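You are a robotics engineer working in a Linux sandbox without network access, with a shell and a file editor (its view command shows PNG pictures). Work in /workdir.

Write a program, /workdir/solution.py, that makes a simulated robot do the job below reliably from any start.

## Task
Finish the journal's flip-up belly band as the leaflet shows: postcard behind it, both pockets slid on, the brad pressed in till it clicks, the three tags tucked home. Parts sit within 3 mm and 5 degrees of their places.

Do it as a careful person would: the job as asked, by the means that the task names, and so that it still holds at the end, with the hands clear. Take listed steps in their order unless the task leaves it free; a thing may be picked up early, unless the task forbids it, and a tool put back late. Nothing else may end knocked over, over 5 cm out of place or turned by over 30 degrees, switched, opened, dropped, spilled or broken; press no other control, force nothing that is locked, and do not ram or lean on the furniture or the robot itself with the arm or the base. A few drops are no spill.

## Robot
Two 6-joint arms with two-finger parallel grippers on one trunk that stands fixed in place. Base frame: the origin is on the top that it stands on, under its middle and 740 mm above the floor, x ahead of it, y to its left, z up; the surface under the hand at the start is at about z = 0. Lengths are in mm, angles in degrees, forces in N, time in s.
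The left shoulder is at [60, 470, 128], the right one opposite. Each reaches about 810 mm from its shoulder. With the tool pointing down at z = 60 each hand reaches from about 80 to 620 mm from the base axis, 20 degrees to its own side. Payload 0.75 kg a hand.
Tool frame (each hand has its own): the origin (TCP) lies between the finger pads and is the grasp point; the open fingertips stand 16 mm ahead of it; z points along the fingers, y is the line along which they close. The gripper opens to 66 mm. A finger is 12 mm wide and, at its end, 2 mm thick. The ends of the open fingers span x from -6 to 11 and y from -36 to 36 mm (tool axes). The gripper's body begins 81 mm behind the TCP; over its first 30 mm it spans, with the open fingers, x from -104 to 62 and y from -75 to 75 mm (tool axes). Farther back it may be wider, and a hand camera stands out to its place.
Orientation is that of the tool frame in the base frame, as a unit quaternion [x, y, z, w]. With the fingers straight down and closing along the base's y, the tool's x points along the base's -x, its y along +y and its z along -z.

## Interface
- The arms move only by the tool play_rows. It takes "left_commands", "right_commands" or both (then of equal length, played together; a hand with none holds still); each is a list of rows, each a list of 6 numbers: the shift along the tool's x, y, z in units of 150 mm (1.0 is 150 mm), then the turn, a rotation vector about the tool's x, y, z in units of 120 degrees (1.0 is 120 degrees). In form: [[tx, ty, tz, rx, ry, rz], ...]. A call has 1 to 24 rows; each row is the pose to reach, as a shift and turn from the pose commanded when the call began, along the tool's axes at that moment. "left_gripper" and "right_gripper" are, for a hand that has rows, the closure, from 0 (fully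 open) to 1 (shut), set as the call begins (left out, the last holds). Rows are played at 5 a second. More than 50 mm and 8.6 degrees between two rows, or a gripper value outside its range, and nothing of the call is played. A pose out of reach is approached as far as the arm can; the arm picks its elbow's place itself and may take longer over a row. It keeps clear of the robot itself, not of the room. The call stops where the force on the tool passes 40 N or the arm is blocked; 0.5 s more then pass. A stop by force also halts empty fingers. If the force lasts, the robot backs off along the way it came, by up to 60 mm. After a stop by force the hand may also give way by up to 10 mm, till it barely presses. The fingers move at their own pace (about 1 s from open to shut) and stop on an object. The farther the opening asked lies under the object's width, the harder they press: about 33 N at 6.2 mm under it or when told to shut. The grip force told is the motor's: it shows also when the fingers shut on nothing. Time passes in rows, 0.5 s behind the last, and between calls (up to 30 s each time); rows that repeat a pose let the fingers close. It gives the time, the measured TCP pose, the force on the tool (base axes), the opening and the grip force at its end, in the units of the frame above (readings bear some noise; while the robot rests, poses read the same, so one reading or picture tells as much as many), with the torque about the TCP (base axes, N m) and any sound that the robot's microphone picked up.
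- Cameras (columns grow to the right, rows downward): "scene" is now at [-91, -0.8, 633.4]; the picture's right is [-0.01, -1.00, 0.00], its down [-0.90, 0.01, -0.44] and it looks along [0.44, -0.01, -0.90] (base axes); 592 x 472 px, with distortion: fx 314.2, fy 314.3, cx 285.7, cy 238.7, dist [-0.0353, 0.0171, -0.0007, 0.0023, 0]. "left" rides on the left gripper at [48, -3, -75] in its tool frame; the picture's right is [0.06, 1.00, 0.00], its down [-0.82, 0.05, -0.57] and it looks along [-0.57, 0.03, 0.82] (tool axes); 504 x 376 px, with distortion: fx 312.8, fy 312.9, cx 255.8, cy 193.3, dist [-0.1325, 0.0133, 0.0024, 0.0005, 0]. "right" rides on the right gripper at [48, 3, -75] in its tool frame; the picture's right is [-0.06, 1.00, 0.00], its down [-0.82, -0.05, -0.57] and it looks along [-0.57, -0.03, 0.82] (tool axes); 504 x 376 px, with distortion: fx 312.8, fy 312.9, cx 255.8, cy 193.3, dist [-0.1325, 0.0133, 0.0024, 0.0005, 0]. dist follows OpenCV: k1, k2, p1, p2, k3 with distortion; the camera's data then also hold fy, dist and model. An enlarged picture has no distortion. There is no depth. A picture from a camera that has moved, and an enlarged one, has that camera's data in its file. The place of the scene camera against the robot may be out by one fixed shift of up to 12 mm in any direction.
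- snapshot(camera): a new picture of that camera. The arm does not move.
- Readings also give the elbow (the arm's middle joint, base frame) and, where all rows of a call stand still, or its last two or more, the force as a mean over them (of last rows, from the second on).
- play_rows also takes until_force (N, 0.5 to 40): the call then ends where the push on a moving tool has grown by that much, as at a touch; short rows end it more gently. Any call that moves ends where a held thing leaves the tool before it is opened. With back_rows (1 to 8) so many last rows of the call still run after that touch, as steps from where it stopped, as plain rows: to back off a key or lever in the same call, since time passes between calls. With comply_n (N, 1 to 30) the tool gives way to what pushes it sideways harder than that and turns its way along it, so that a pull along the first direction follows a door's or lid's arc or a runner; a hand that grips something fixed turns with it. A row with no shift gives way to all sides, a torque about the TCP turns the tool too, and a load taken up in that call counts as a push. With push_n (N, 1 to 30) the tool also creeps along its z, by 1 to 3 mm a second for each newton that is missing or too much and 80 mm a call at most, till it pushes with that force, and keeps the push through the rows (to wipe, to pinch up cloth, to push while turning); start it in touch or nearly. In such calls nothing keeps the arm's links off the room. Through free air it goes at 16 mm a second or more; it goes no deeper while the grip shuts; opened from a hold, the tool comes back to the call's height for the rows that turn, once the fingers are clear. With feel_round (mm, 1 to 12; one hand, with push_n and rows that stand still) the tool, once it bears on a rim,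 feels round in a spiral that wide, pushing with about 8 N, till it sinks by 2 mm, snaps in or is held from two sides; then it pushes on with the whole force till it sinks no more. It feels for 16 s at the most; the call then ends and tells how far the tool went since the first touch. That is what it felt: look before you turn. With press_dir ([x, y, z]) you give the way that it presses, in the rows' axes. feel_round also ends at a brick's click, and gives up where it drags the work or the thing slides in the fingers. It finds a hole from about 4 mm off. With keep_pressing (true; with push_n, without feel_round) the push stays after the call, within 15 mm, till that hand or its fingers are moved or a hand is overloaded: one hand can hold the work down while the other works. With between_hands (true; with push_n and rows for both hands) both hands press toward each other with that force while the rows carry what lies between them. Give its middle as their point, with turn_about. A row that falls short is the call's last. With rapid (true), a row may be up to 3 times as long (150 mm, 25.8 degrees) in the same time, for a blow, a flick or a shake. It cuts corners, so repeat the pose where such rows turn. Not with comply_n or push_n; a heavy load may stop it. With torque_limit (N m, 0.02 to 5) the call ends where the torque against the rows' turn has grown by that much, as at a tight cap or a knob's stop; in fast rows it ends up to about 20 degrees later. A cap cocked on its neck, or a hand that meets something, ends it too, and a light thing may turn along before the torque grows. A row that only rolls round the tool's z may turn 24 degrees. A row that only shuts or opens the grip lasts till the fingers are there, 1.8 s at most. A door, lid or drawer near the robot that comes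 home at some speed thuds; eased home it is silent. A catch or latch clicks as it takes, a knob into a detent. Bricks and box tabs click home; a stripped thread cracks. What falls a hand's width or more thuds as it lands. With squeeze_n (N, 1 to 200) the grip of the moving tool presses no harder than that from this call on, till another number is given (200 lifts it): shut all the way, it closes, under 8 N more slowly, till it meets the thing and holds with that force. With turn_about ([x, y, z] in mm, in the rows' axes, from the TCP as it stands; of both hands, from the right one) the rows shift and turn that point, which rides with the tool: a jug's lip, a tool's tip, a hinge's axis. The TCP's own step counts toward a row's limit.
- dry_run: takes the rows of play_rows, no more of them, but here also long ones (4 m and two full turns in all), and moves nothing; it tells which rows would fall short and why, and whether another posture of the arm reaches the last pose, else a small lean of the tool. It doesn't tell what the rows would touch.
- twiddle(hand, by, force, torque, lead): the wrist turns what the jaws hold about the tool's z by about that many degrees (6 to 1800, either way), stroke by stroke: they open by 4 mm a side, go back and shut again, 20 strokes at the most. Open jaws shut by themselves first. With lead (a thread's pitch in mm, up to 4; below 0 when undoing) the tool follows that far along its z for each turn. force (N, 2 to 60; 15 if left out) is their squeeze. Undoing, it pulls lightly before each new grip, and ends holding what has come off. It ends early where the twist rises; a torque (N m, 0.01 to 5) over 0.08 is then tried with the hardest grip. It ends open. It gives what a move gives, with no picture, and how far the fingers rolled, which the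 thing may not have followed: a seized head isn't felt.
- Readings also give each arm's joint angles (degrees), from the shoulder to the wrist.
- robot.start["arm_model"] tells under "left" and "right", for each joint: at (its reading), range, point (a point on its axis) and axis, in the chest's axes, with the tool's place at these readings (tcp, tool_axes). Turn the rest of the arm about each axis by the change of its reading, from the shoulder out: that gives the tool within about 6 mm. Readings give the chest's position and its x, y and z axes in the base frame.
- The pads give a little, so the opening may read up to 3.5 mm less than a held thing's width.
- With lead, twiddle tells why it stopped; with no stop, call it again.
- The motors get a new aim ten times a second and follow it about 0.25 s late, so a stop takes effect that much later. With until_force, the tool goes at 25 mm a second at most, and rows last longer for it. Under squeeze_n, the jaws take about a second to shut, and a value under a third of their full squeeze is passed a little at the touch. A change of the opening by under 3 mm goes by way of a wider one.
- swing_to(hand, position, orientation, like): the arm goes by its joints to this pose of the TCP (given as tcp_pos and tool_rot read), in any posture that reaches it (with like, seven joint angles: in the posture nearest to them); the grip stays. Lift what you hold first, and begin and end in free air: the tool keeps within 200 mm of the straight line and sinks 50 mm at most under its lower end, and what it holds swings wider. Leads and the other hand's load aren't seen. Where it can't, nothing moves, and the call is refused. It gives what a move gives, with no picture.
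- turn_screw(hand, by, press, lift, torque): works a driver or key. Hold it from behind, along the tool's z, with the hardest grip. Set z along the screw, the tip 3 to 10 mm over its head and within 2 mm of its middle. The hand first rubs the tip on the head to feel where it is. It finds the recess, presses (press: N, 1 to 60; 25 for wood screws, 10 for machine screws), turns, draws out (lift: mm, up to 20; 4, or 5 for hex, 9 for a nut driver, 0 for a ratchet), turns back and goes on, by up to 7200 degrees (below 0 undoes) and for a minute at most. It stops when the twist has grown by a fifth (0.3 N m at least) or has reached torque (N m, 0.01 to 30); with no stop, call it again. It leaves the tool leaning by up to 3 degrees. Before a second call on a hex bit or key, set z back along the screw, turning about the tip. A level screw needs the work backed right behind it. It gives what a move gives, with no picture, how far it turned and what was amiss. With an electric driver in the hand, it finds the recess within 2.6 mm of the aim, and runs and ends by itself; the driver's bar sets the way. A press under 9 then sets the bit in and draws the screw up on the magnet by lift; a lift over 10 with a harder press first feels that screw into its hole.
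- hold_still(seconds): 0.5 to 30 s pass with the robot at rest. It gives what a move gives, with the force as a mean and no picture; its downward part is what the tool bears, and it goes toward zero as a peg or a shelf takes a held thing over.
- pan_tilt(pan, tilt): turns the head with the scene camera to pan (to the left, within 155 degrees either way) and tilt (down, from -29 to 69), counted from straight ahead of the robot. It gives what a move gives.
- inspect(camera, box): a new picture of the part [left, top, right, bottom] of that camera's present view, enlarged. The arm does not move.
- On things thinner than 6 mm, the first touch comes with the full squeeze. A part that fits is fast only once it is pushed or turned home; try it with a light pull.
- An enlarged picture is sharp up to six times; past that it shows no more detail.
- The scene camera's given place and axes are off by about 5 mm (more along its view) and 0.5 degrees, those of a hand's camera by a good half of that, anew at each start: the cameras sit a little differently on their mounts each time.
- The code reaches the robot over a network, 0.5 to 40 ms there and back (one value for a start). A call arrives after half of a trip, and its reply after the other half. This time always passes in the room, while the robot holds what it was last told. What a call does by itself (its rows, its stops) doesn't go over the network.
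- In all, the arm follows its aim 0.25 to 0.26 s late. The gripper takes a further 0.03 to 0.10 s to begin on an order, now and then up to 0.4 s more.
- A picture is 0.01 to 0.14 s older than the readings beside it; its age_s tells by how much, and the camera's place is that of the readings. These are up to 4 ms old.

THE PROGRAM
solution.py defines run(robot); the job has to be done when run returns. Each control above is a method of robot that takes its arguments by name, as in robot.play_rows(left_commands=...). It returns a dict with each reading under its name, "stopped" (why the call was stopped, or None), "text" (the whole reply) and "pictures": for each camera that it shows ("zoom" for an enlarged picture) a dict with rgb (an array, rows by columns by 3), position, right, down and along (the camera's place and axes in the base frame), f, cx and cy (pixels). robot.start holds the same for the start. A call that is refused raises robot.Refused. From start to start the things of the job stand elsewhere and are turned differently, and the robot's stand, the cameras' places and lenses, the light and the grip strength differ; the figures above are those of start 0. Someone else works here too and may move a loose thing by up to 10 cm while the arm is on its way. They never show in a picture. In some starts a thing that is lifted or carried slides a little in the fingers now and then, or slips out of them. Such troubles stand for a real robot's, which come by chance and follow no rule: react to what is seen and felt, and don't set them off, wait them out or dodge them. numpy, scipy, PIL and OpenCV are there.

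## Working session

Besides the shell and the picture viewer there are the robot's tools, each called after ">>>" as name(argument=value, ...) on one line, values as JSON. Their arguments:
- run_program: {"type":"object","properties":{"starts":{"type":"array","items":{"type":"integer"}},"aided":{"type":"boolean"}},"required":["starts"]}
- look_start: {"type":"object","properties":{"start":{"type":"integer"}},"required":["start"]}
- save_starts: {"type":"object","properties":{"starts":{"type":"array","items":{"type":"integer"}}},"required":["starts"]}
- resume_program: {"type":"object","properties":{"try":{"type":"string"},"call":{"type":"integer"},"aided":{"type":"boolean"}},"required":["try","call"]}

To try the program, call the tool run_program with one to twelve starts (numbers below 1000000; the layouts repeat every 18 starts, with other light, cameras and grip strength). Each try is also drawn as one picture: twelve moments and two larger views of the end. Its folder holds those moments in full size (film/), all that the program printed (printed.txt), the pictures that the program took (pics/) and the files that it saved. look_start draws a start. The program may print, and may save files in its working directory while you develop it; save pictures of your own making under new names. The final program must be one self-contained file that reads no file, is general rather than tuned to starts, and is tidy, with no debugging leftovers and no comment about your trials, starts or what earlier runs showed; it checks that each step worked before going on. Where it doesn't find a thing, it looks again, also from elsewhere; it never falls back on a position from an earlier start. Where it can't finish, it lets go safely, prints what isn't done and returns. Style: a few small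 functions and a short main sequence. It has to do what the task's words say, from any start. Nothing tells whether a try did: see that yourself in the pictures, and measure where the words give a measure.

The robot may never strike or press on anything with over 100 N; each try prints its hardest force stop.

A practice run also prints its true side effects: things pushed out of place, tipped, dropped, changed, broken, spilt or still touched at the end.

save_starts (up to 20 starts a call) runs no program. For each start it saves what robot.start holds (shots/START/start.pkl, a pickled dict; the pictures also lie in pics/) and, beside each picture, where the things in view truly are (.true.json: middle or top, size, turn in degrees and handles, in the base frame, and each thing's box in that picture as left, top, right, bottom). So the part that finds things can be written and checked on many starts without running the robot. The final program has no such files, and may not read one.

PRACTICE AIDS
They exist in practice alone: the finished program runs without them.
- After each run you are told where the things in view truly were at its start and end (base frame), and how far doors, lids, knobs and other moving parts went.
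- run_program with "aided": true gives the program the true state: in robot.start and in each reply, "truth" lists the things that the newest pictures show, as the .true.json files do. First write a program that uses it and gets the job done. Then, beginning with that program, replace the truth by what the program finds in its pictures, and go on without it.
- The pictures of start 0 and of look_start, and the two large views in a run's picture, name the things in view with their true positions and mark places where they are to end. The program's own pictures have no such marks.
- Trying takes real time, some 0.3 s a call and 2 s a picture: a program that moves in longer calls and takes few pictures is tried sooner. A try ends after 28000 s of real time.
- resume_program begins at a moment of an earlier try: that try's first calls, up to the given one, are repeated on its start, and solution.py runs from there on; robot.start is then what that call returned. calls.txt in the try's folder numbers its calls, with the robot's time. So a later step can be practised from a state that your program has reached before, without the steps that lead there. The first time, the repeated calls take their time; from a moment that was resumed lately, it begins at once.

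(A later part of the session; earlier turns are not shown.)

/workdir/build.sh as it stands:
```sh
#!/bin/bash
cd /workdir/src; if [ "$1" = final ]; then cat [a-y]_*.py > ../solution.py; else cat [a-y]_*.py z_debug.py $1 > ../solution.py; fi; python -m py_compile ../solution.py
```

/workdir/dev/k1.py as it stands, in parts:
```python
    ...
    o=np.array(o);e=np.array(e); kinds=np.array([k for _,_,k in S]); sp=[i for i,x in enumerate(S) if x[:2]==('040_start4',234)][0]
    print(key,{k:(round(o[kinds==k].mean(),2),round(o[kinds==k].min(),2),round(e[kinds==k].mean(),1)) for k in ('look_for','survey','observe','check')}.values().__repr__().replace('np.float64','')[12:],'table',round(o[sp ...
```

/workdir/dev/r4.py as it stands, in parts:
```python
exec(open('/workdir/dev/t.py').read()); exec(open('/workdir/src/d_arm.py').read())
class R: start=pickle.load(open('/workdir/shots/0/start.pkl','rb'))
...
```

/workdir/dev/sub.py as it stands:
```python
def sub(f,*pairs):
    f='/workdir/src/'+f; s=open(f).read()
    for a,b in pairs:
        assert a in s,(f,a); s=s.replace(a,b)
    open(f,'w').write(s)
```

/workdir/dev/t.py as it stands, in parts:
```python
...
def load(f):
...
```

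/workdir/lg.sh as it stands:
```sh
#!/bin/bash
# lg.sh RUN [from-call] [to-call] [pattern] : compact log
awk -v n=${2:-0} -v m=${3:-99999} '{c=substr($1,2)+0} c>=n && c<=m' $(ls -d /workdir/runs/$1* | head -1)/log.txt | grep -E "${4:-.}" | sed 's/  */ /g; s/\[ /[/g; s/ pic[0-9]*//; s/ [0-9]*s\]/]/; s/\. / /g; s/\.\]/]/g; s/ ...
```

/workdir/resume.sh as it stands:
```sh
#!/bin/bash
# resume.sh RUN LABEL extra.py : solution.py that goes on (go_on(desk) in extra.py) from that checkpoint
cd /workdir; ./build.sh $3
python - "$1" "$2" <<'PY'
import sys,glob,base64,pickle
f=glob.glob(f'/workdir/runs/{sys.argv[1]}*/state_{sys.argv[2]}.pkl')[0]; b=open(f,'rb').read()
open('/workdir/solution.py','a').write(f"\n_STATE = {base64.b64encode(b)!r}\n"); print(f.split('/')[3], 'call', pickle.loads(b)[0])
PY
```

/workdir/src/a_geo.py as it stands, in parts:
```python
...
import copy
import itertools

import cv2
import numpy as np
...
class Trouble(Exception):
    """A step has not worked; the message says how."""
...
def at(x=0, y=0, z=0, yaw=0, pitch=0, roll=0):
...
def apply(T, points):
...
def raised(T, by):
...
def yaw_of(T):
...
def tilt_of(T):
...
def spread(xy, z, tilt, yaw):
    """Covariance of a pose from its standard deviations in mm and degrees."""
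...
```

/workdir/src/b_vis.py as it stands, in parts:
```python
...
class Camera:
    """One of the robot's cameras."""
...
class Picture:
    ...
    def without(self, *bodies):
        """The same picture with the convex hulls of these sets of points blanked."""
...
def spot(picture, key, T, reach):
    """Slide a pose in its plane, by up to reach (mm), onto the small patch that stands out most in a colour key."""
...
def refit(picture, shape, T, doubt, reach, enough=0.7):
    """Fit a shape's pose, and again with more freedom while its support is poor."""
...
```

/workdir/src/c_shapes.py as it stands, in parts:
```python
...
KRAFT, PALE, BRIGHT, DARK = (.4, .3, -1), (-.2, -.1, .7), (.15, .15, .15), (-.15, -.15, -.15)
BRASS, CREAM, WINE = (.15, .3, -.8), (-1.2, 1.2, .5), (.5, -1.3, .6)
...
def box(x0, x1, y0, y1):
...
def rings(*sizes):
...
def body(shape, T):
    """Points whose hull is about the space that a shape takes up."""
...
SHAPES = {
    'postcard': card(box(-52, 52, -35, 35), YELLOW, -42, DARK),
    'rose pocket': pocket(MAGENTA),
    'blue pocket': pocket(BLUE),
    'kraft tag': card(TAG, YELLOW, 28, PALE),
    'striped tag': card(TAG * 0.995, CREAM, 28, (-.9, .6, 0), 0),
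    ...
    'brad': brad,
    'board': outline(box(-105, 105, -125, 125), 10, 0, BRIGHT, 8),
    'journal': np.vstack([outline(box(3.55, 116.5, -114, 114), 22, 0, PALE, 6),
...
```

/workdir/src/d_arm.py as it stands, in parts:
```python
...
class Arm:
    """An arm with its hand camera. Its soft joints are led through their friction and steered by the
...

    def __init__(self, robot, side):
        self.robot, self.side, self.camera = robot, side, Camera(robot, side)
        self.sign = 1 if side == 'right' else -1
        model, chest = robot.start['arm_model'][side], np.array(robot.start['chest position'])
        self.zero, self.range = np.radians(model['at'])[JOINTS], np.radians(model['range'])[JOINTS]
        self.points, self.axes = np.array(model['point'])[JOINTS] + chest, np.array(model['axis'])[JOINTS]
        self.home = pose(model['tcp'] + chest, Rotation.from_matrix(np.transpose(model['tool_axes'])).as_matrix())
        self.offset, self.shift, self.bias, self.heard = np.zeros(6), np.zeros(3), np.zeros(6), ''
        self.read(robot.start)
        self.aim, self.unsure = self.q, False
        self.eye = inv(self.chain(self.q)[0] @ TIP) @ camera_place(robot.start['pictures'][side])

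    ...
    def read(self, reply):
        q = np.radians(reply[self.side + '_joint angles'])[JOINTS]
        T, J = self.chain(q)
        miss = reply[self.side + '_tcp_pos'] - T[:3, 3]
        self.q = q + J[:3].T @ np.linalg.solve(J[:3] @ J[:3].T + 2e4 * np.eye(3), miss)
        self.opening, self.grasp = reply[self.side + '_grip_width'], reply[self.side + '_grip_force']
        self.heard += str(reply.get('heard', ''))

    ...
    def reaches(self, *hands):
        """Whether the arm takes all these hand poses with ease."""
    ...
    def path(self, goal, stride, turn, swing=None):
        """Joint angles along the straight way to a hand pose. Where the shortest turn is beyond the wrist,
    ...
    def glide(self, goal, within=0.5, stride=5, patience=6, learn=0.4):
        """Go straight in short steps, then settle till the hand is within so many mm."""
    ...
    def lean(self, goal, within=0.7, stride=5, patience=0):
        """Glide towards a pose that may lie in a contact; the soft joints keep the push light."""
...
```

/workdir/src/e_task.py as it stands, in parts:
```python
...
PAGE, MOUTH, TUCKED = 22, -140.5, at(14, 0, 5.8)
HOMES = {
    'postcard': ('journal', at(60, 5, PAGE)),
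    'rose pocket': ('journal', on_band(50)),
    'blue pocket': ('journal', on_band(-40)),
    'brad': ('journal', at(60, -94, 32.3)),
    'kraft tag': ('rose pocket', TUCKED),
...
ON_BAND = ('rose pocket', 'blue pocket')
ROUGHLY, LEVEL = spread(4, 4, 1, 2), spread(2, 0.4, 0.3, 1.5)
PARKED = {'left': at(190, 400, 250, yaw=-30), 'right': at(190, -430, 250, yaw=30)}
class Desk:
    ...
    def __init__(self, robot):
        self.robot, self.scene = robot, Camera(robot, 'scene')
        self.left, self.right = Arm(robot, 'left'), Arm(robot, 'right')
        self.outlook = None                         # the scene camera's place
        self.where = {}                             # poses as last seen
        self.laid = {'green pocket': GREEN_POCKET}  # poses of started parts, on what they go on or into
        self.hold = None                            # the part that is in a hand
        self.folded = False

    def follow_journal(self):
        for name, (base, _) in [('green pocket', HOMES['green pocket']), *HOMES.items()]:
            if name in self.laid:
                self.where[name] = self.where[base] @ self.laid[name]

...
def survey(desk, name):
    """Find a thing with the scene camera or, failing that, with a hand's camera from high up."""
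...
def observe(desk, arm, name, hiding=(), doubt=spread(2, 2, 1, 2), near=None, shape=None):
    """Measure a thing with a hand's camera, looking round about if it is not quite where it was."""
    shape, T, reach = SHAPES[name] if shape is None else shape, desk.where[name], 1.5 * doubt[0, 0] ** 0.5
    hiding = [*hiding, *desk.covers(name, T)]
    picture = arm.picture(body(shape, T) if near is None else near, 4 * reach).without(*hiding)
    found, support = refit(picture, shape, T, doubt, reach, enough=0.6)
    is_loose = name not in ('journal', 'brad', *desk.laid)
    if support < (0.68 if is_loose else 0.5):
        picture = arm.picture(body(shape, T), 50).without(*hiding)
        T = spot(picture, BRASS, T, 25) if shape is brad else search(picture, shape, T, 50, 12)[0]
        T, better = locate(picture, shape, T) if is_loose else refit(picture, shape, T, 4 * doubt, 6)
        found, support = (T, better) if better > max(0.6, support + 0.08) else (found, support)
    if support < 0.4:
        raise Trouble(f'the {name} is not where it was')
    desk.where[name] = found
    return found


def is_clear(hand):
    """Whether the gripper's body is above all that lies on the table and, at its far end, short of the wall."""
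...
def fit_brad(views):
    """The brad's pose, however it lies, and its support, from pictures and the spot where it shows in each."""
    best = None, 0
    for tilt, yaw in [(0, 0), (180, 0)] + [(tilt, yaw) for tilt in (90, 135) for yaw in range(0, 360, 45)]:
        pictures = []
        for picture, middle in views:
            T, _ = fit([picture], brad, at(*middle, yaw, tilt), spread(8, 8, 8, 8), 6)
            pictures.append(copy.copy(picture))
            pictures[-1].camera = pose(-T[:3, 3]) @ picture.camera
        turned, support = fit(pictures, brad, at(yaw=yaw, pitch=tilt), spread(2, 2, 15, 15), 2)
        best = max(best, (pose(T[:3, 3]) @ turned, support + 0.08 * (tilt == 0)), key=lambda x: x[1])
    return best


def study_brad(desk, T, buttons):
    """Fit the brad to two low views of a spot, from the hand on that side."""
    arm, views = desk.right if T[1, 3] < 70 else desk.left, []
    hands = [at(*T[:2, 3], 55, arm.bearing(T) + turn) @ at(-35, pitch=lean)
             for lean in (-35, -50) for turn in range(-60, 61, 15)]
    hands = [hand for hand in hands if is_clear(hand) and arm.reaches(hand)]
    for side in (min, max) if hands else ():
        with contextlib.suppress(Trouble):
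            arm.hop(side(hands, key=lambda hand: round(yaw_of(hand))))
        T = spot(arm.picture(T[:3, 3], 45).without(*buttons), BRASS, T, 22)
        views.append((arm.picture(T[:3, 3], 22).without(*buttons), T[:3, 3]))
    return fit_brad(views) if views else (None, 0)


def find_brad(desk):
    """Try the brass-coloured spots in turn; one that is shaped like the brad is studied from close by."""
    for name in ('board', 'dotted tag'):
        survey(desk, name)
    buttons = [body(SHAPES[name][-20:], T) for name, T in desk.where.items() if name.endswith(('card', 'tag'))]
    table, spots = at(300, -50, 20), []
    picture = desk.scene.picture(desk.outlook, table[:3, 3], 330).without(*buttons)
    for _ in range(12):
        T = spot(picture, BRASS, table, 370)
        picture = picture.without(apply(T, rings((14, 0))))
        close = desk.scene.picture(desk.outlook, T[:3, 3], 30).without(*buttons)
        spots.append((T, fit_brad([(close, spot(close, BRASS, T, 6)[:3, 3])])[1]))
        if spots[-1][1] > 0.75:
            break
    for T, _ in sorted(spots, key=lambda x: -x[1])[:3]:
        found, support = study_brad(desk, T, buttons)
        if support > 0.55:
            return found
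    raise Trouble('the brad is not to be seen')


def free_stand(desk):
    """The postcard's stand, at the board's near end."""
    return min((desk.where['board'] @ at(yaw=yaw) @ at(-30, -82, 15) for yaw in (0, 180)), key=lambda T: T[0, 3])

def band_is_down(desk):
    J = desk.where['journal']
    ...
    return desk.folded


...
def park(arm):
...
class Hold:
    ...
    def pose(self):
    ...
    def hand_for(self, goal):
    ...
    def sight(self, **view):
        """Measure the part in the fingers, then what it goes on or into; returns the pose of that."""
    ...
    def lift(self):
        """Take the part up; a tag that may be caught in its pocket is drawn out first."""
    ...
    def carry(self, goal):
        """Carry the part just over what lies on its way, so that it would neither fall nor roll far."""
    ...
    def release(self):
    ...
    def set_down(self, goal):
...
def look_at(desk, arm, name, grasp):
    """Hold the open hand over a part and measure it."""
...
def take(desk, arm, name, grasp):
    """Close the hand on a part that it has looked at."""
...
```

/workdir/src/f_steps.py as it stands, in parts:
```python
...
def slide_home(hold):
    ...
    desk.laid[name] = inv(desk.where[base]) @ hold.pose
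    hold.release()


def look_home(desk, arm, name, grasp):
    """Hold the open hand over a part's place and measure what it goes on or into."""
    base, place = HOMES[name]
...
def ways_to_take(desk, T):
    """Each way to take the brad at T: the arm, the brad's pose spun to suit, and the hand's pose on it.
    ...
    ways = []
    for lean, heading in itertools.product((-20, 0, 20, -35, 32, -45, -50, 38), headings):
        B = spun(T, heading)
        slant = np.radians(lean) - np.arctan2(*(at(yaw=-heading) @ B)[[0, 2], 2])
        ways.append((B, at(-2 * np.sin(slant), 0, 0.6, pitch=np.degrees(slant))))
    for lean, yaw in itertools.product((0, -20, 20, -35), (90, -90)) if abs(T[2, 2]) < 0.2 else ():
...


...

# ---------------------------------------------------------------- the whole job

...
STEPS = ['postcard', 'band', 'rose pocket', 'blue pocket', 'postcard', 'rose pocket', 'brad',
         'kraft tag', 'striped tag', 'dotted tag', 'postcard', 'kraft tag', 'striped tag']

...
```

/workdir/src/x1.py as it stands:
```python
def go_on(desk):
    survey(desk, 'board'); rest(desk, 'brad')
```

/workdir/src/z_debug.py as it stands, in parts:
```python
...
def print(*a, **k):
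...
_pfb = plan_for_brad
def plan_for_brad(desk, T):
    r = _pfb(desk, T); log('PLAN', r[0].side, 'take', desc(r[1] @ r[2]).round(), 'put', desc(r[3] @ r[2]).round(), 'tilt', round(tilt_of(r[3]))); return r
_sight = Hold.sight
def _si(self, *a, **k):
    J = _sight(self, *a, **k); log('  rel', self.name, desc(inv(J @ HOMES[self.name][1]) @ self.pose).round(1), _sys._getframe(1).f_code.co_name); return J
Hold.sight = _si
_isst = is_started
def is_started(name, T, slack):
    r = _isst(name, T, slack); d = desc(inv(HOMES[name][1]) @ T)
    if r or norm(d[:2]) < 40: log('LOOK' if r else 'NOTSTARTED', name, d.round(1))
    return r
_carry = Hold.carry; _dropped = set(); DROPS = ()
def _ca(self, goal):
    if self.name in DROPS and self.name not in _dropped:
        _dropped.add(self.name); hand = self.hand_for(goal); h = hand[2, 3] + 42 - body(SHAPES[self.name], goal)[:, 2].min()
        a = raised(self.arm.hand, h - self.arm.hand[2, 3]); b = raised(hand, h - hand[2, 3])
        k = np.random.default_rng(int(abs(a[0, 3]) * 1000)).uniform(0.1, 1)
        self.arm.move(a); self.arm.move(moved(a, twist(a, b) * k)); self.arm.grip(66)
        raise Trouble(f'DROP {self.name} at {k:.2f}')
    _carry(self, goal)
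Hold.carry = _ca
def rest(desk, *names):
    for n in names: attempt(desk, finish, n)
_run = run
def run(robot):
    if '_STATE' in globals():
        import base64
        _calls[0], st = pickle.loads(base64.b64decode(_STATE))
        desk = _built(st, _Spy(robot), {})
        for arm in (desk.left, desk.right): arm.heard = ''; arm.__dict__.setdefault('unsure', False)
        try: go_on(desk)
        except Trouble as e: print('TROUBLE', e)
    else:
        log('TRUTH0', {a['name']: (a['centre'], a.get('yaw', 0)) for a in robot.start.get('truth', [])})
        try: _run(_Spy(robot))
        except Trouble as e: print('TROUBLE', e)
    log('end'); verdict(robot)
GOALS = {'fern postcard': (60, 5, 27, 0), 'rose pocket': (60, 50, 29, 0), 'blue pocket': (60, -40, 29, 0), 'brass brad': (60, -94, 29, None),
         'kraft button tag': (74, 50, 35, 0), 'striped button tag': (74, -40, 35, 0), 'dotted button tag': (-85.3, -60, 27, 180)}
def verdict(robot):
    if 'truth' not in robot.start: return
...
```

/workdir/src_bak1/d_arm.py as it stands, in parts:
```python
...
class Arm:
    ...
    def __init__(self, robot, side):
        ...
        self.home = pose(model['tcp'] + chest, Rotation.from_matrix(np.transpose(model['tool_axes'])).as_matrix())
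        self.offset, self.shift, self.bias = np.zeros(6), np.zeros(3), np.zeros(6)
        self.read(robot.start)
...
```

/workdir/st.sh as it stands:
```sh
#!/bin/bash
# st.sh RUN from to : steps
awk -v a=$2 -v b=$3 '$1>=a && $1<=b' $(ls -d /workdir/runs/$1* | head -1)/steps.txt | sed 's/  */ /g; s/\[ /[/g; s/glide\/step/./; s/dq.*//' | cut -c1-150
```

```bash
cd /workdir; ./lg.sh 043 0 460 'BRAD|PLAN|PRINT|true brass|observe brad|check brad|board' | sed 's/array//; s/np.float64//g' | cut -c1-120 | head -60
```

```text
[345] fit0 look_for board sup 1.00 at [245.4 -200.2 -3.3 90.2 -0.2 0.2] d [-0.1 -0.2 -3.3 0.2 0.2 -1.8]
[349] fit2 look_for board sup 1.00 at [245.4 -200.2 -3.3 90.2 -0.2 0.2] d [-0 -0 -3.3 0.2 0.2 -0 ]
[353] BRAD 1 sup 0.80 (([642.3, 291.1, 29.7]), 8, -80)
[359] BRAD 2 sup 0.33 (([671 , 305.6, 25.1]), 100, -117)
[359] PRINT the brad is not to be seen
[364] fit6 look_for board sup 1.00 at [245.4 -200.2 -3.3 90.2 -0.2 0.2] d [-0 0 -3.3 0.2 0.2 0 ]
[368] BRAD 1 sup 0.77 (([137.5, -230.1, 15.5]), 18, -121)
[378] BRAD 2 sup 0.90 (([139.7, -228.9, 18.6]), 140, 91)
[378] PLAN right take [140 -230 17 91 20 0] put [164 -170 18 45 -30 0] tilt 90
[382] fit11 observe brad sup 1.00 at [138 -230.8 13.3 -89.2 40.6 179.9] d [-1.7 -1.9 -5.2 0.7 0.1 0.3]
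[384] fit12 observe brad sup 0.97 at [138.4 -230.7 14.6 -89.3 40.2 179.8] d [0.4 0.1 1.3 -0.4 0.1 -0 ]
[400] true brass brad [143.0, -240.0, 36.0] 173.0 140 [22.0, 50.0]
[400] fit13 check brad sup 1.00 at [139.1 -233.4 32.4 -89.9 39.6 179.5] d [-0 0.1 0.8 -0.4 -0.4 -0.4]
[404] true brass brad [160.0, -179.0, 30.0] 135.0 90 [21.0, 40.0]
[404] fit14 check brad sup 1.00 at [161 -172.1 29.7 163.6 89.2 118.6] d [0 -0 -0 -0.1 0.1 -0.2]
[415] true brass brad [162.0, -177.0, 23.0] 135.0 92 [14.0, 33.0]
[416] fit15 look_for board sup 1.00 at [245.4 -200.3 -3.3 90.2 -0.2 0.2] d [0 -0.1 -3.3 0.2 0.2 0 ]
[420] BRAD 1 sup 0.61 (([159.6, -169.5, 19.8]), 88, 46)
[421] BRAD 1 sup 0.64 (([632.4, 146.3, 22.4]), 4, -146)
[422] BRAD 1 sup 0.50 (([643.6, 307.6, 19.9]), 122, 32)
[423] BRAD 1 sup 0.66 (([503.9, 91.8, 16.9]), 133, -180)
[424] BRAD 1 sup 0.66 (([604.7, 84 , 29.1]), 132, -141)
[425] BRAD 1 sup 0.54 (([300.2, -18.1, 17.1]), 88, 85)
[426] BRAD 1 sup 0.36 (([286.4, 23.3, 17.2]), 11, -143)
[427] BRAD 1 sup 0.64 (([506.3, 311.4, 20 ]), 93, 1)
[428] BRAD 1 sup 0.49 (([210.6, -9.4, 15.2]), 88, 84)
[429] BRAD 1 sup 0.37 (([318 , 23.7, 21.3]), 136, -51)
[430] BRAD 1 sup 0.48 (([584.7, 275.7, 18 ]), 136, -15)
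[431] BRAD 1 sup 0.49 (([595.8, 302.1, 21.8]), 131, 161)
[437] BRAD 2 sup 0.57 (([595.5, 95 , 40.5]), 11, 149)
[437] PLAN left take [597 95 41 5 -45 -8] put [147 21 33 -50 -36 -0] tilt 0
[438] PRINT the left arm was stopped (stopped in row 3 (left hand): the force on t
[443] fit23 look_for board sup 1.00 at [245.4 -200.3 -3.3 90.2 -0.2 0.2] d [0 -0 -3.3 0.2 0.2 0 ]
[447] BRAD 1 sup 0.49 (([640.8, 113.7, 19.7]), 137, 163)
[448] BRAD 1 sup 0.64 (([160.6, -170.1, 17.6]), 87, 45)
[449] BRAD 1 sup 0.54 (([643 , 279.1, 20.4]), 143, 9)
[450] BRAD 1 sup 0.66 (([605.3, 56.8, 28.3]), 132, -141)
[451] BRAD 1 sup 0.54 (([299.4, -18.1, 16.5]), 89, 83)
[452] BRAD 1 sup 0.34 (([287.4, 23.6, 15.8]), 11, -92)
[453] BRAD 1 sup 0.69 (([500.7, 66.9, 20 ]), 133, 180)
[454] BRAD 1 sup 0.66 (([497.7, 260.5, 24.8]), 121, -90)
[455] BRAD 1 sup 0.47 (([317.1, 23.5, 22.5]), 128, -66)
[456] BRAD 1 sup 0.48 (([203.9, -5.8, 18.3]), 91, -96)
[457] BRAD 1 sup 0.41 (([587.7, 251 , 20.9]), 133, 160)
[458] BRAD 1 sup 0.49 (([471.8, 279.8, 20.8]), 20, 43)
```

```bash
cd /workdir; python - <<'E'
import json,glob
for s in range(18):
    T={}
    for f in glob.glob(f'shots/{s}/**/*.true.json',recursive=True):
        for t in json.load(open(f))['things']: T[t['name']]=t
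    g=lambda n:(tuple(int(v) for v in T[n]['centre'][:2])+(int(T[n].get('yaw',0)),)) if n in T else None
    print(s,'leaf',g('belly band leaflet'),'board',g('ephemera board'),'J',g('open journal'),'brad',g('brass brad'),[ (n[:14],g(n)[:2]) for n in T if not any(k in n for k in('leaflet','board','journal','brad','tag','pocket','postcard','belly'))])
E
```

```text
0 leaf (571, 194, -93) board (298, -196, -95) J (281, 88, -102) brad (200, -258, -95) []
1 leaf (507, 172, -91) board (250, -205, -90) J (245, 65, -91) brad (157, -275, -90) []
2 leaf (522, 237, -88) board (250, -205, -90) J (214, 77, -106) brad (157, -275, -90) []
3 leaf (554, 190, -90) board (301, -180, -90) J (274, 80, -85) brad (232, -266, -118) []
4 leaf (501, 211, -93) board (259, -211, -85) J (248, 86, -93) brad (172, -289, -85) []
5 leaf (502, 242, -88) board (258, -209, -88) J (219, 80, -98) brad (167, -282, -88) []
6 leaf (498, 220, -91) board (250, -205, -90) J (245, 72, -99) brad (157, -275, -90) []
7 leaf (504, 215, -90) board (250, -205, -90) J (223, 71, -95) brad (142, -238, 175) []
8 leaf (525, 260, -90) board (264, -209, -88) J (247, 94, -61) brad (173, -282, -88) []
9 leaf (519, 190, -86) board (250, -205, -90) J (237, 58, -97) brad (139, -260, 69) []
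10 leaf (500, 240, -82) board (250, -205, -90) J (217, 77, -98) brad (182, -258, 65) []
11 leaf (519, 227, -92) board (262, -206, -92) J (234, 56, -85) brad (167, -273, -92) []
12 leaf (537, 211, -85) board (311, -181, -94) J (284, 76, -93) brad (213, -244, -94) []
13 leaf (514, 176, -94) board (248, -193, -95) J (221, 95, -82) brad (150, -255, -95) []
14 leaf (503, 237, -92) board (264, -192, -90) J (219, 95, -102) brad (163, -238, -17) []
15 leaf (559, 196, -96) board (320, -201, -94) J (277, 91, -78) brad (222, -264, -94) []
16 leaf (514, 260, -87) board (262, -211, -87) J (225, 76, -106) brad (220, -297, -138) []
17 leaf (574, 213, -90) board (303, -196, -91) J (273, 76, -84) brad (209, -264, -91) []
```

```bash
cd /workdir; cat >> dev/sub.py <<'E'
def between(f,a,b,new):
    f='/workdir/src/'+f; s=open(f).read(); i=s.index(a); j=s.index(b,i) if b else len(s); open(f,'w').write(s[:i]+new+s[j:])
E
cat > /tmp/e.py <<'E'
import sys,re; sys.path.insert(0,'dev'); from sub import *
between('e_task.py','def find_brad(','def band_is_down','''def find_brad(desk):
    """Study the most brass-coloured spots in turn, other than the buttons and the leaflet's pictures."""
    for name in ('board', 'dotted tag'):
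        survey(desk, name)
    buttons = [body(SHAPES[name][-20:], T) for name, T in desk.where.items() if name.endswith(('card', 'tag'))]
    table = at(300, -50, 20)
    picture = desk.scene.picture(desk.outlook, table[:3, 3], 330).without(*buttons, LEAFLET)
    for _ in range(5):
        T = spot(picture, BRASS, table, 370)
        found, support = study_brad(desk, T, buttons)
        if support > 0.7:
            return found
        picture = picture.without(apply(T, rings((14, 0))))
    raise Trouble('the brad is not to be seen')


def free_stand(desk):
    """The postcard's stand, at the board's near end."""
    board = at(*desk.where['board'][:2, 3], 15, yaw_of(desk.where['board']))
    return min((board @ at(yaw=yaw) @ at(-30, -82) for yaw in (0, 180)), key=lambda T: T[0, 3])


''')
sub('e_task.py',("ROUGHLY, LEVEL =","LEAFLET = np.c_[box(400, 900, -90, 900), [PAGE] * 4]  # the part of the table that it may stand on or hide\nROUGHLY, LEVEL ="),
("    arm, views = desk.right if T[1, 3] < 70 else desk.left, []\n","    arm, other = (desk.right, desk.left) if T[1, 3] < 70 else (desk.left, desk.right)\n    park(other)\n"),
("    hands = [hand for hand in hands if is_clear(hand) and arm.reaches(hand)]\n","    hands, views = [hand for hand in hands if is_clear(hand) and arm.reaches(hand)], []\n"))
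sub('c_shapes.py',("125), 10, 0, BRIGHT","125), 8, 0, BRIGHT"))
E
python /tmp/e.py && ./resume.sh 041_start7 rose2 x1.py
```

```text
041_start7 call 343
```

>>> resume_program(try="041_start7", call=343, aided=true)

```text
start 7: the program ran to its end; ended at 525 s after 180 calls; force stops 0; side effects: none; picture: runs/044_start7/film.png
truly, at the start (base frame, mm): open journal middle [223.0, 71.0, 14.0], turned -95.0 degrees; fern postcard middle [168.0, -175.0, 20.0], turned -90.0 degrees; rose pocket middle [330.0, -145.0, 20.0], turned -90.0 degrees; blue pocket middle [250.0, -145.0, 20.0], turned -90.0 degrees; kraft button tag middle [344.0, -250.0, 20.0], turned -90.0 degrees; striped button tag middle [286.0, -250.0, 20.0], turned -90.0 degrees; dotted button tag middle [228.0, -250.0, 20.0], turned -90.0 degrees; brass brad middle [142.0, -238.0, 19.0], turned 175.0 degrees; belly band middle [335.0, 1.0, 132.0], turned to 97.0 degrees (shut 0.0, open 150.0); ephemera board middle [250.0, -205.0, 10.0], turned -90.0 degrees; belly band leaflet middle [504.0, 215.0, 133.0], turned -90.0 degrees
truly, at the end (base frame, mm): open journal middle [250.0, 68.0, 14.0], turned -95.0 degrees; fern postcard middle [251.0, 9.0, 27.0], turned -95.0 degrees; rose pocket middle [294.0, 3.0, 29.0], turned -95.0 degrees; blue pocket middle [206.0, 12.0, 29.0], turned -96.0 degrees; kraft button tag middle [344.0, -250.0, 20.0], turned -90.0 degrees; striped button tag middle [286.0, -250.0, 20.0], turned -90.0 degrees; dotted button tag middle [228.0, -250.0, 20.0], turned -90.0 degrees; brass brad middle [151.0, 17.0, 30.0], turned 140.0 degrees; pink toddler t-shirt middle [288.0, 556.0, 23.0]; ephemera board middle [250.0, -205.0, 10.0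], turned -90.0 degrees; belly band leaflet middle [504.0, 215.0, 133.0], turned -90.0 degrees
truly, parts that move: belly band turns from 0 (shut) to 150 (open) degrees: 97 at the start, -0 to 97 on the way, -0 at the end
END fern -1.3,1.1,0,0; rose 0.9,-0.5,0,0; blue -0.4,1.0,0,-1; brass -0.6,-0.2,1,0; kraft -; striped -; dotted - calls 522
```

```bash
cd /workdir; ./lg.sh 044 0 560 'BRAD|PLAN|PRINT|NOTE|true brass|observe|check brad|rel' | sed 's/array//; s/np.float64//g' | cut -c1-120 | head -50
```

```text
[362] BRAD 2 sup 0.89 (([140 , -229.4, 18.6]), 140, 90)
[362] PLAN right take [140 -230 17 90 -0 0] put [164 -170 22 45 -50 0] tilt 90
[366] fit7 observe brad sup 0.97 at [138.4 -229.4 13.6 -89.5 39.8 -179.9] d [-1.6 -0 -4.9 -0.3 -0 0.6]
[368] fit8 observe brad sup 0.83 at [138.8 -230.7 17.5 -89.3 40.8 179.5] d [0.4 -1.3 3.8 1 0.4 0.5]
[383] true brass brad [144.0, -237.0, 42.0] 173.0 139 [28.0, 56.0]
[383] fit9 check brad sup 0.75 at [140.5 -229.6 36.1 -89.6 36 -179.7] d [-0 1.5 -4 -4.8 -0.9 -0.6]
[387] true brass brad [161.0, -181.0, 34.0] 137.0 86 [24.0, 44.0]
[387] fit10 check brad sup 0.88 at [166 -172 33.4 -129.9 87.2 -174.9] d [0.5 0.5 -0.4 -1.7 1.7 -0.2]
[402] true brass brad [160.0, -179.0, 23.0] 136.0 92 [14.0, 33.0]
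[416] BRAD 2 sup 0.84 (([158.5, -169.3, 23.8]), 91, 46)
[416] PLAN right take [159 -169 22 46 38 0] put [147 23 33 40 -53 0] tilt 0
[420] fit15 observe brad sup 0.88 at [158.3 -171.6 22.4 -134.7 87.9 179.1] d [-0.2 -2.3 -1.4 -0.7 0.7 0.3]
[422] fit16 observe brad sup 0.95 at [158.4 -171.6 23 -134.9 87.3 178.8] d [0.1 -0 0.6 -0.4 0.4 0.1]
[437] true brass brad [160.0, -179.0, 40.0] 135.0 92 [31.0, 50.0]
[437] fit17 check brad sup 0.96 at [158.7 -172.3 39.8 -126.9 85.6 -172.5] d [-0 0 -0.3 -0.7 0.5 -0.1]
[441] true brass brad [147.0, 16.0, 51.0] 139.0 2 [40.0, 62.0]
[441] fit18 check brad sup 1.00 at [147.2 20.2 53.9 39.2 -0 0.1] d [0.4 0.3 -0.1 0.1 -0.1 -0 ]
[442] fit19 observe journal sup 0.62 at [244.5 71.2 -0.3 -96.1 -0.2 0.2] d [-0.6 -1.9 0.2 -0.2 -0.3 -0.7]
[442] rel brad [1.2 2.8 22 135.3 -0 0.4] press_brad
[446] true brass brad [145.0, 17.0, 44.0] 138.0 2 [34.0, 55.0]
[446] fit20 check brad sup 1.00 at [145.1 20.7 47.3 38.6 -0.5 -0 ] d [-0.3 -0.3 0 0.6 -0.2 -0 ]
[447] fit21 observe journal sup 0.64 at [243.9 70.7 0.1 -95.8 -0.1 0.6] d [-0.6 -0.6 0.4 0 -0.4 0.2]
[447] rel brad [-0.1 1.3 15.8 134.5 -0.2 0.5] press_brad
[455] true brass brad [145.0, 18.0, 39.0] 139.0 2 [28.0, 50.0]
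[455] fit22 check brad sup 1.00 at [144.8 22.1 42 39.2 -1.2 0.5] d [-0 -0.2 0 0.7 0.4 -0.1]
[456] fit23 observe journal sup 0.60 at [243.2 70.9 0.4 -95.8 -0.1 0.7] d [-0.7 0.2 0.4 0 -0.1 0 ]
[456] fit24 observe journal sup 0.54 at [248.1 72 0.6 -96.4 1 1.3] d [4.2 1.4 0.5 1.1 -0.8 -0.5]
[456] fit25 observe journal sup 0.53 at [248.1 72 0.7 -96.4 1 1.3] d [-0 -0 0.1 0 -0 0 ]
[456] fit26 observe journal sup 0.62 at [249.4 71.5 0.2 -96.3 0.5 1.1] d [5.4 0.8 0.1 0.6 -0.5 -0.5]
[456] fit27 observe journal sup 0.63 at [249.4 71.5 0.2 -96.3 0.5 1.1] d [0.1 0 -0 0 -0 0 ]
[456] rel brad [-1.5 1.5 10.4 135 -0.7 1.1] press_brad
[462] true brass brad [145.0, 17.0, 43.0] 139.0 2 [32.0, 54.0]
[462] fit28 check brad sup 1.00 at [144.5 21.3 46 39.1 -0.6 -1 ] d [-0 0.1 0 -0.1 -0.3 -0.2]
[463] fit29 observe journal sup 0.61 at [243.5 70.7 0.5 -95.8 -0.1 0.7] d [0.3 -0.1 0.1 0 0.1 -0 ]
[463] rel brad [-0.8 1.1 14.2 134.9 -0.1 -0.5] press_brad
[470] true brass brad [145.0, 19.0, 39.0] 139.0 2 [28.0, 50.0]
[470] fit30 check brad sup 0.98 at [145.1 22.6 41.9 39 -0.8 -0.2] d [-0.1 -0.1 0 -0.1 0.3 -0.1]
[471] fit31 observe journal sup 0.61 at [243.6 70.4 0.3 -96 -0.1 0.7] d [0.1 -0.3 -0.2 -0 -0 -0.1]
[471] rel brad [-2.1 1.5 10.4 134.9 -0.3 0.4] press_brad
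[475] true brass brad [143.0, 16.0, 44.0] 139.0 2 [33.0, 55.0]
[475] fit32 check brad sup 1.00 at [142.2 20.3 46.8 38.8 -0.7 -0.9] d [0.1 0.2 -0.1 -0.2 -0.3 -0.2]
[476] fit33 observe journal sup 0.65 at [243.3 71.1 0.2 -96 -0.2 0.5] d [-0.3 0.7 -0 -0.1 0.2 -0 ]
[476] rel brad [1.2 -0.8 14.9 134.7 -0.4 -0.4] press_brad
[484] true brass brad [143.0, 19.0, 39.0] 140.0 2 [28.0, 50.0]
[484] fit34 check brad sup 0.99 at [143 22.2 41.7 39.2 -1 0.2] d [0 -0.1 0 0.4 0.2 -0.1]
[485] fit35 observe journal sup 0.59 at [243.3 70.6 0.2 -95.9 -0.1 0.7] d [-0 -0.5 -0.1 0.1 -0.2 0.1]
[485] fit36 observe journal sup 0.61 at [249.7 71.3 -0.1 -96.4 0.6 1 ] d [6.3 0.2 -0.4 0.7 -0.6 -0.4]
[485] fit37 observe journal sup 0.62 at [249.7 71.3 -0.2 -96.4 0.6 1 ] d [0.1 0 -0 -0 -0 -0 ]
[485] fit38 observe journal sup 0.77 at [249.8 70.8 -0.3 -96.3 0.1 0.6] d [6.5 -0.3 -0.5 0.2 -0.1 -0.3]
[485] fit39 observe journal sup 0.76 at [249.8 70.8 -0.3 -96.3 0.1 0.6] d [0 -0 0 -0 -0 0]
```

```bash
cd /workdir; ./lg.sh 044 486 560 'PRINT|NOTE|true brass|rel' | cut -c1-100; ./st.sh 044 500 516 | cut -c1-110; ./lg.sh 041_start1 330 420 'true brass|brad|NOTE' | cut -c1-100 | head -14
```

```text
[488] true brass brad [149.0, 19.0, 43.0] 139.0 2 [32.0, 54.0]
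[489] true brass brad [149.0, 19.0, 43.0] 139.0 2 [33.0, 54.0]
[489] rel brad [-3 -1.3 14.2 134.1 -0.7 -0.8] press_brad
[495] true brass brad [149.0, 19.0, 39.0] 140.0 2 [28.0, 50.0]
[496] rel brad [-3.2 -1.2 9.8 135.2 -0.7 1 ] press_brad
[499] true brass brad [150.0, 14.0, 43.0] 140.0 1 [33.0, 54.0]
[500] rel brad [1.9 0.7 14.2 135 -0.1 -0.3] press_brad
[515] NOTE {'heard': 'snap'}
[517] NOTE {'heard': 'pop'}
[522] PRINT END fern -1.3,1.1,0,0; rose 0.9,-0.5,0,0; blue -0.4,1.0,0,-1; brass -0.6,-0.2,1,0; kraft
501 r . at [151.9 20. 47.4 42.1 -53. -1.9] w 14.7 g 27 F [-0.9 0.8 1.5] err [0.7 0.1 2.7] 
502 r . at [151.9 19.8 46.5 42. -52.9 -1.9] w 14.7 g 26 F [0.7 -0.1 0.7] err [0.7 -0.1 1.7] 
503 r . at [150.3 20.3 43.7 42.3 -52.4 -1.7] w 14.7 g 27 F [0. -2.5 0.6] err [-0.8 0.4 -1. ] 
504 r . at [150.7 19.9 43.9 42.8 -52.4 -2.4] w 14.7 g 27 F [0.3 -0.9 -1.9] err [-0.5 0.1 -0.8] 
505 r . at [150.6 20.3 44.5 42.5 -52.5 -2.1] w 14.7 g 27 F [0. 4.1 -0.7] err [-0.6 0.4 -0.2] 
506 r . at [151.3 19.1 43.8 42.2 -52.4 -2.2] w 14.7 g 27 F [0.8 0.3 -0.4] err [0.1 -0.8 -0.9] 
507 r . at [150.9 19.8 44.9 42.5 -52.6 -2.2] w 14.7 g 27 F [-0.8 0.7 -0.3] err [-0.2 -0.1 0.1] 
508 r . at [151.9 20.8 42.3 41.7 -52.8 -1.4] w 14.7 g 26 F [-0.9 1.2 2.8] err [0.7 0.9 0.6] 
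509 r . at [151.8 21.3 41.8 42.1 -53.1 -1.8] w 14.7 g 27 F [1.3 1.5 3. ] err [0.7 1.4 2. ] 
510 r . at [151.6 21.6 39.1 42.1 -53. -1.7] w 14.7 g 26 F [1.1 3.4 1.3] err [0.5 1.7 1.4] 
511 r . at [151.4 20.9 38.1 42.1 -52.9 -1.7] w 14.7 g 27 F [0.1 3.1 2.2] err [0.3 1. 2.3] 
512 r . at [151.3 21. 36.1 42.3 -52.9 -1.9] w 14.7 g 27 F [0.4 2.3 2.8] err [0.1 1.1 2.4] 
513 r . at [151.3 21. 34.4 42.2 -52.9 -1.8] w 14.7 g 27 F [0.8 1.1 2.4] err [0.2 1.1 2.7] 
514 r . at [151.8 21.2 32.9 42.2 -52.9 -1.8] w 14.7 g 27 F [-1. -0.4 3.6] err [0.7 1.3 3.2] 
515 r . at [152.1 21.8 32.6 42. -53.1 -1.6] w 14.7 g 27 F [0. -3.8 8.1] err [0.9 1.9 4.8] 
516 r . at [152.3 22. 32.7 41.7 -53.4 -1.3] w 14.7 g 27 F [-0.2 0.5 6.8] err [1.2 2.1 6. ] 
[332] true brass brad [159.0, 9.0, 58.0] -89.0 1 [47.0, 68.0]
[332] fit115 check brad sup 0.86 at [153.1 17.6 60.6 44.2 0.8 0.8] d [0.5 0.6 -1 -0.1 1 0.3]
[333] true brass brad [159.0, 9.0, 57.0] -89.0 1 [47.0, 68.0]
[333] rel brad [-0.7 2.4 27.7 135.4 0.7 0.1] press_brad
[337] true brass brad [157.0, 9.0, 46.0] -89.0 0 [35.0, 56.0]
[337] fit117 check brad sup 0.78 at [150.5 17.2 49.3 43.8 0.7 0.5] d [-0.5 -0.6 0.6 -0.6 0.3 0.2]
[338] rel brad [0 -0.7 16.6 134.9 0.6 -0.1] press_brad
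[349] NOTE {'heard': 'snap'}
[356] CHECKPOINT brad
[357] true brass brad [158.0, 10.0, 29.0] -89.0 0 [18.0, 39.0]
```

```bash
cd /workdir; grep -l "'pop'" runs/*/log.txt; cat > /tmp/e.py <<'E'
import sys,re; sys.path.insert(0,'dev'); from sub import *
sub('d_arm.py',("def __init__(self, robot, side):","def __init__(self, robot, side, sounds):"),
("self.robot, self.side, self.camera = robot, side, Camera(robot, side)","self.robot, self.side, self.sounds, self.camera = robot, side, sounds, Camera(robot, side)"),
("self.offset, self.shift, self.bias, self.heard = np.zeros(6), np.zeros(3), np.zeros(6), ''","self.offset, self.shift, self.bias = np.zeros(6), np.zeros(3), np.zeros(6)"),
("self.heard += str(reply.get('heard', ''))","self.sounds += re.findall('snap|click|pop', str(reply.get('heard')))"))
sub('a_geo.py',("import itertools\n","import itertools\nimport re\n"))
sub('e_task.py',("        self.left, self.right = Arm(robot, 'left'), Arm(robot, 'right')\n","        self.sounds = []                            # those of the brad's catch, as it takes or lets go\n        self.left, self.right = Arm(robot, 'left', self.sounds), Arm(robot, 'right', self.sounds)\n"),
("    def follow_journal(self):","    def has_clicked(self):\n        return bool(self.sounds) and self.sounds[-1] != 'pop'\n\n    def follow_journal(self):"),
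("    found, support = refit(picture, shape, T, doubt, reach, enough=0.6)\n    is_loose","    found, support = refit(picture, shape, T, doubt, reach, enough=0.78 if name == 'journal' else 0.6)\n    is_loose"),
("    shape, T, reach = SHAPES[name] if shape is None","    doubt = spread(4, 0.3, 2, 2) if name == 'brad' else doubt  # it is too small to tell its distance well\n    shape, T, reach = SHAPES[name] if shape is None"),
("        pictures = []\n        for picture, middle in views:","        pictures, middles = [], []\n        for picture, middle in views:"),
("            pictures.append(copy.copy(picture))\n","            middles.append(T[:3, 3])\n            pictures.append(copy.copy(picture))\n"),
("(pose(T[:3, 3]) @ turned, support","(pose(np.mean(middles, axis=0)) @ turned, support"))
sub('f_steps.py',("(-20, 0, 20, -35, 32, -45, -50, 38)","(-20, 0, 20, -35, 32, -45, -50)"),
("at(-2 * np.sin(slant), 0, 0.6, pitch","at(-2 * np.sin(slant), 0, 0.3 + 2 * np.sin(slant) ** 2, pitch"))
between('f_steps.py','def plan_for_brad','# ---------------------------------------------------------------- the whole job','''def plan_for_brad(desk, T):
    """A way to take the brad, and its goal: the band's hole if the hand can right it in one go,
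    or else the postcard's stand, where it is to lie as near to its side as the hand can turn it."""
    ways, hole = ways_to_take(desk, T), desk.where['journal'] @ HOMES['brad'][1]
    choices = [[hole @ at(yaw=yaw) for yaw in (135, 45, 90, 180, 0)]]
    for tilt in (90, 100, 135, 180):
        rest = raised(free_stand(desk), -body(brad, at(pitch=tilt))[:, 2].min())
        choices.append([rest @ at(yaw=yaw, pitch=tilt) @ at(yaw=spin) for yaw in (45, -90, 90, 0) for spin in (0, 180)])
    for goals in choices:
        for (arm, B, grasp), goal in itertools.product(ways, goals):
            if is_clear(goal @ grasp) and arm.reaches(goal @ grasp, raised(goal @ grasp, 30)):
                return arm, B, grasp, goal
    raise Trouble('the brad is out of reach')


def pick_up_brad(desk):
    """Take the brad so that it can go into the band's hole; returns the hold and its pose there."""
    for _ in range(4):
        T = find_brad(desk) if desk.laid.pop('brad', None) is None else desk.where['brad']
        arm, desk.where['brad'], grasp, goal = plan_for_brad(desk, T)
        park(desk.left if arm is desk.right else desk.right)
        look_at(desk, arm, 'brad', grasp)
        hold = take(desk, arm, 'brad', grasp)
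        hold.lift()
        if tilt_of(goal) < 45:
            return hold, goal
        hold.set_down(goal)
        park(arm)
    raise Trouble('the brad cannot be turned upright')


def press_brad(desk):
    """Take the brad by its head, find the band's hole with its pin and press till it clicks."""
    if 'brad' in desk.laid and desk.has_clicked():
        return
    hold, goal = pick_up_brad(desk)
    arm, place = hold.arm, inv(desk.where['journal']) @ goal
    hold.carry(raised(goal, 22))
    desk.sounds.clear()
    for x, y in (0, 0), (1.5, 0), (-1.5, 0), (0, 1.5), (0, -1.5), (3, 0), (-3, 0):
        arm.glide(hold.hand_for(hold.sight() @ place @ at(x, y, 15)), within=1)
        hole = hold.sight() @ place @ at(x, y)
        arm.glide(hold.hand_for(raised(hole, 12)))
        for height in range(9, -8, -2):
            arm.lean(hold.hand_for(raised(hole, height)), stride=20)
            if desk.has_clicked():
                desk.laid['brad'] = place
                hold.release()
                return press_brad(desk)
            if (hold.pose - hole)[2, 3] > max(height + 4.5, 6):
                break
    raise Trouble('the brad does not click in')


''')
sub('f_steps.py',("'postcard', 'kraft tag', 'striped tag']","'postcard', 'kraft tag', 'striped tag', 'brad']"),
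("""                hold.release()
                return press_brad(desk)
""","""                hold.release()
                if desk.has_clicked():
                    return
                raise Trouble('the brad has popped out again')
"""))
sub('z_debug.py',("for arm in (desk.left, desk.right): arm.heard = ''; arm.__dict__.setdefault('unsure', False)","desk.left.sounds = desk.right.sounds = desk.__dict__.setdefault('sounds', [])"))
E
python /tmp/e.py && ./resume.sh 041_start16 rose2 x1.py
```

```text
runs/044_start7/log.txt
041_start16 call 433
```

>>> resume_program(try="041_start16", call=433, aided=true)

```text
start 16: the program ran to its end; ended at 691 s after 187 calls; force stops 0; side effects: none; picture: runs/045_start16/film.png
truly, at the start (base frame, mm): open journal middle [225.0, 76.0, 14.0], turned -106.0 degrees; fern postcard middle [178.0, -186.0, 20.0], turned -87.0 degrees; rose pocket middle [338.0, -147.0, 20.0], turned -87.0 degrees; blue pocket middle [258.0, -151.0, 20.0], turned -87.0 degrees; kraft button tag middle [358.0, -251.0, 20.0], turned -87.0 degrees; striped button tag middle [300.0, -254.0, 20.0], turned -87.0 degrees; dotted button tag middle [244.0, -256.0, 20.0], turned -84.0 degrees; brass brad middle [220.0, -297.0, 19.0], turned -138.0 degrees; belly band middle [322.0, -13.0, 132.0], turned to 97.0 degrees (shut 0.0, open 150.0); belly band leaflet middle [514.0, 260.0, 133.0], turned -87.0 degrees; ephemera board middle [262.0, -211.0, 10.0], turned -87.0 degrees
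truly, at the end (base frame, mm): open journal middle [249.0, 81.0, 14.0], turned -112.0 degrees; fern postcard middle [228.0, 25.0, 27.0], turned -112.0 degrees; rose pocket middle [278.0, 6.0, 29.0], turned -112.0 degrees; blue pocket middle [87.0, -21.0, 6.0], turned 92.0 degrees; kraft button tag middle [359.0, -262.0, 20.0], turned -87.0 degrees; striped button tag middle [301.0, -265.0, 20.0], turned -87.0 degrees; dotted button tag middle [245.0, -267.0, 20.0], turned -84.0 degrees; brass brad middle [221.0, -308.0, 19.0], turned -138.0 degrees; pink toddler t-shirt middle [288.0, 555.0, 23.0]; ephemera board middle [263.0, -223.0, 10.0], turned -87.0 degrees; belly band leaflet middle [514.0, 260.0, 133.0], turned -87.0 degrees; belly band middle [226.0, 26.0, 28.0], turned to -0.0 degrees (shut 0.0, open 150.0)
truly, parts that move: belly band turns from 0 (shut) to 150 (open) degrees: 97 at the start, -0 to 150 on the way, -0 at the end
the right hand has met something
the right hand has met something
the right hand has met something
the right hand has met something
the right hand has met something
the right hand has met something
END fern -0.2,-3.5,0,0 BAD; rose -1.3,5.0,0,0 BAD; blue -; brass -; kraft -; striped -; dotted - calls 619
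```

```bash
cd /workdir; ./lg.sh 045 0 960 'BRAD|PLAN|PRINT|NOTE|true brass|observe|rel' | sed 's/array//; s/np.float64//g; s/ d \[.*//' | cut -c1-100 | head -50
```

```text
[468] BRAD 2 sup 0.87 (([225.7, -309.2, 15.9]), 179, 37)
[468] PLAN right take [225 -310 15 45 32 -0] put [186 -198 22 -42 -47 -0] tilt 100
[472] fit8 observe brad sup 0.98 at [225.3 -307.9 15.9 -135 1.2 -179 ]
[474] fit9 observe brad sup 0.96 at [225.4 -308 16 -135 2.6 -179.5]
[476] PRINT the right hand has met something
[496] BRAD 2 sup 0.87 (([224.7, -309 , 16.7]), 179, 7)
[496] PLAN right take [224 -310 16 45 32 -0] put [186 -198 22 -42 -48 0] tilt 100
[500] fit15 observe brad sup 0.86 at [225.4 -307.6 16.7 -135 0.5 -178.1]
[502] fit16 observe brad sup 0.95 at [225.3 -307.7 16.7 -135 0.5 -178.6]
[504] PRINT the right hand has met something
[524] BRAD 2 sup 0.86 (([225.6, -309.3, 16.3]), 179, 46)
[524] PLAN right take [225 -310 15 45 32 0] put [186 -198 22 -42 -47 0] tilt 100
[528] fit22 observe brad sup 0.96 at [225.2 -307.9 16.2 -135 0.2 -179.5]
[530] fit23 observe brad sup 0.91 at [225.4 -308 16.3 -135 1.3 -178.9]
[532] PRINT the right hand has met something
[552] BRAD 2 sup 0.92 (([225.3, -309 , 16.4]), 179, 25)
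[552] PLAN right take [225 -310 16 45 32 -0] put [186 -198 22 -42 -48 0] tilt 100
[556] fit29 observe brad sup 0.95 at [225.2 -307.9 16.4 -135 1.2 -178.8]
[558] fit30 observe brad sup 0.91 at [225.2 -307.8 16.4 -135 1 -179 ]
[560] PRINT the right hand has met something
[580] BRAD 2 sup 0.93 (([225.6, -308.9, 15.7]), 179, 85)
[580] PLAN right take [225 -310 15 45 32 1] put [186 -198 22 -42 -47 -0] tilt 100
[584] fit36 observe brad sup 0.87 at [225.3 -307.9 15.6 -135 1.3 -179.4]
[586] fit37 observe brad sup 0.82 at [225.4 -307.8 15.7 -135 2.5 -179.1]
[588] PRINT the right hand has met something
[608] BRAD 2 sup 0.90 (([225.8, -309.1, 16 ]), 179, 43)
[608] PLAN right take [225 -310 15 45 32 -0] put [186 -198 22 -42 -47 -0] tilt 100
[612] fit43 observe brad sup 0.92 at [225.3 -307.8 16 -135 1.3 -179.5]
[614] fit44 observe brad sup 0.93 at [225.5 -307.9 16.1 -135 2.2 -179.4]
[616] PRINT the right hand has met something
[619] PRINT END fern -0.2,-3.5,0,0 BAD; rose -1.3,5.0,0,0 BAD; blue -; brass -; kraft -; striped -; 
```

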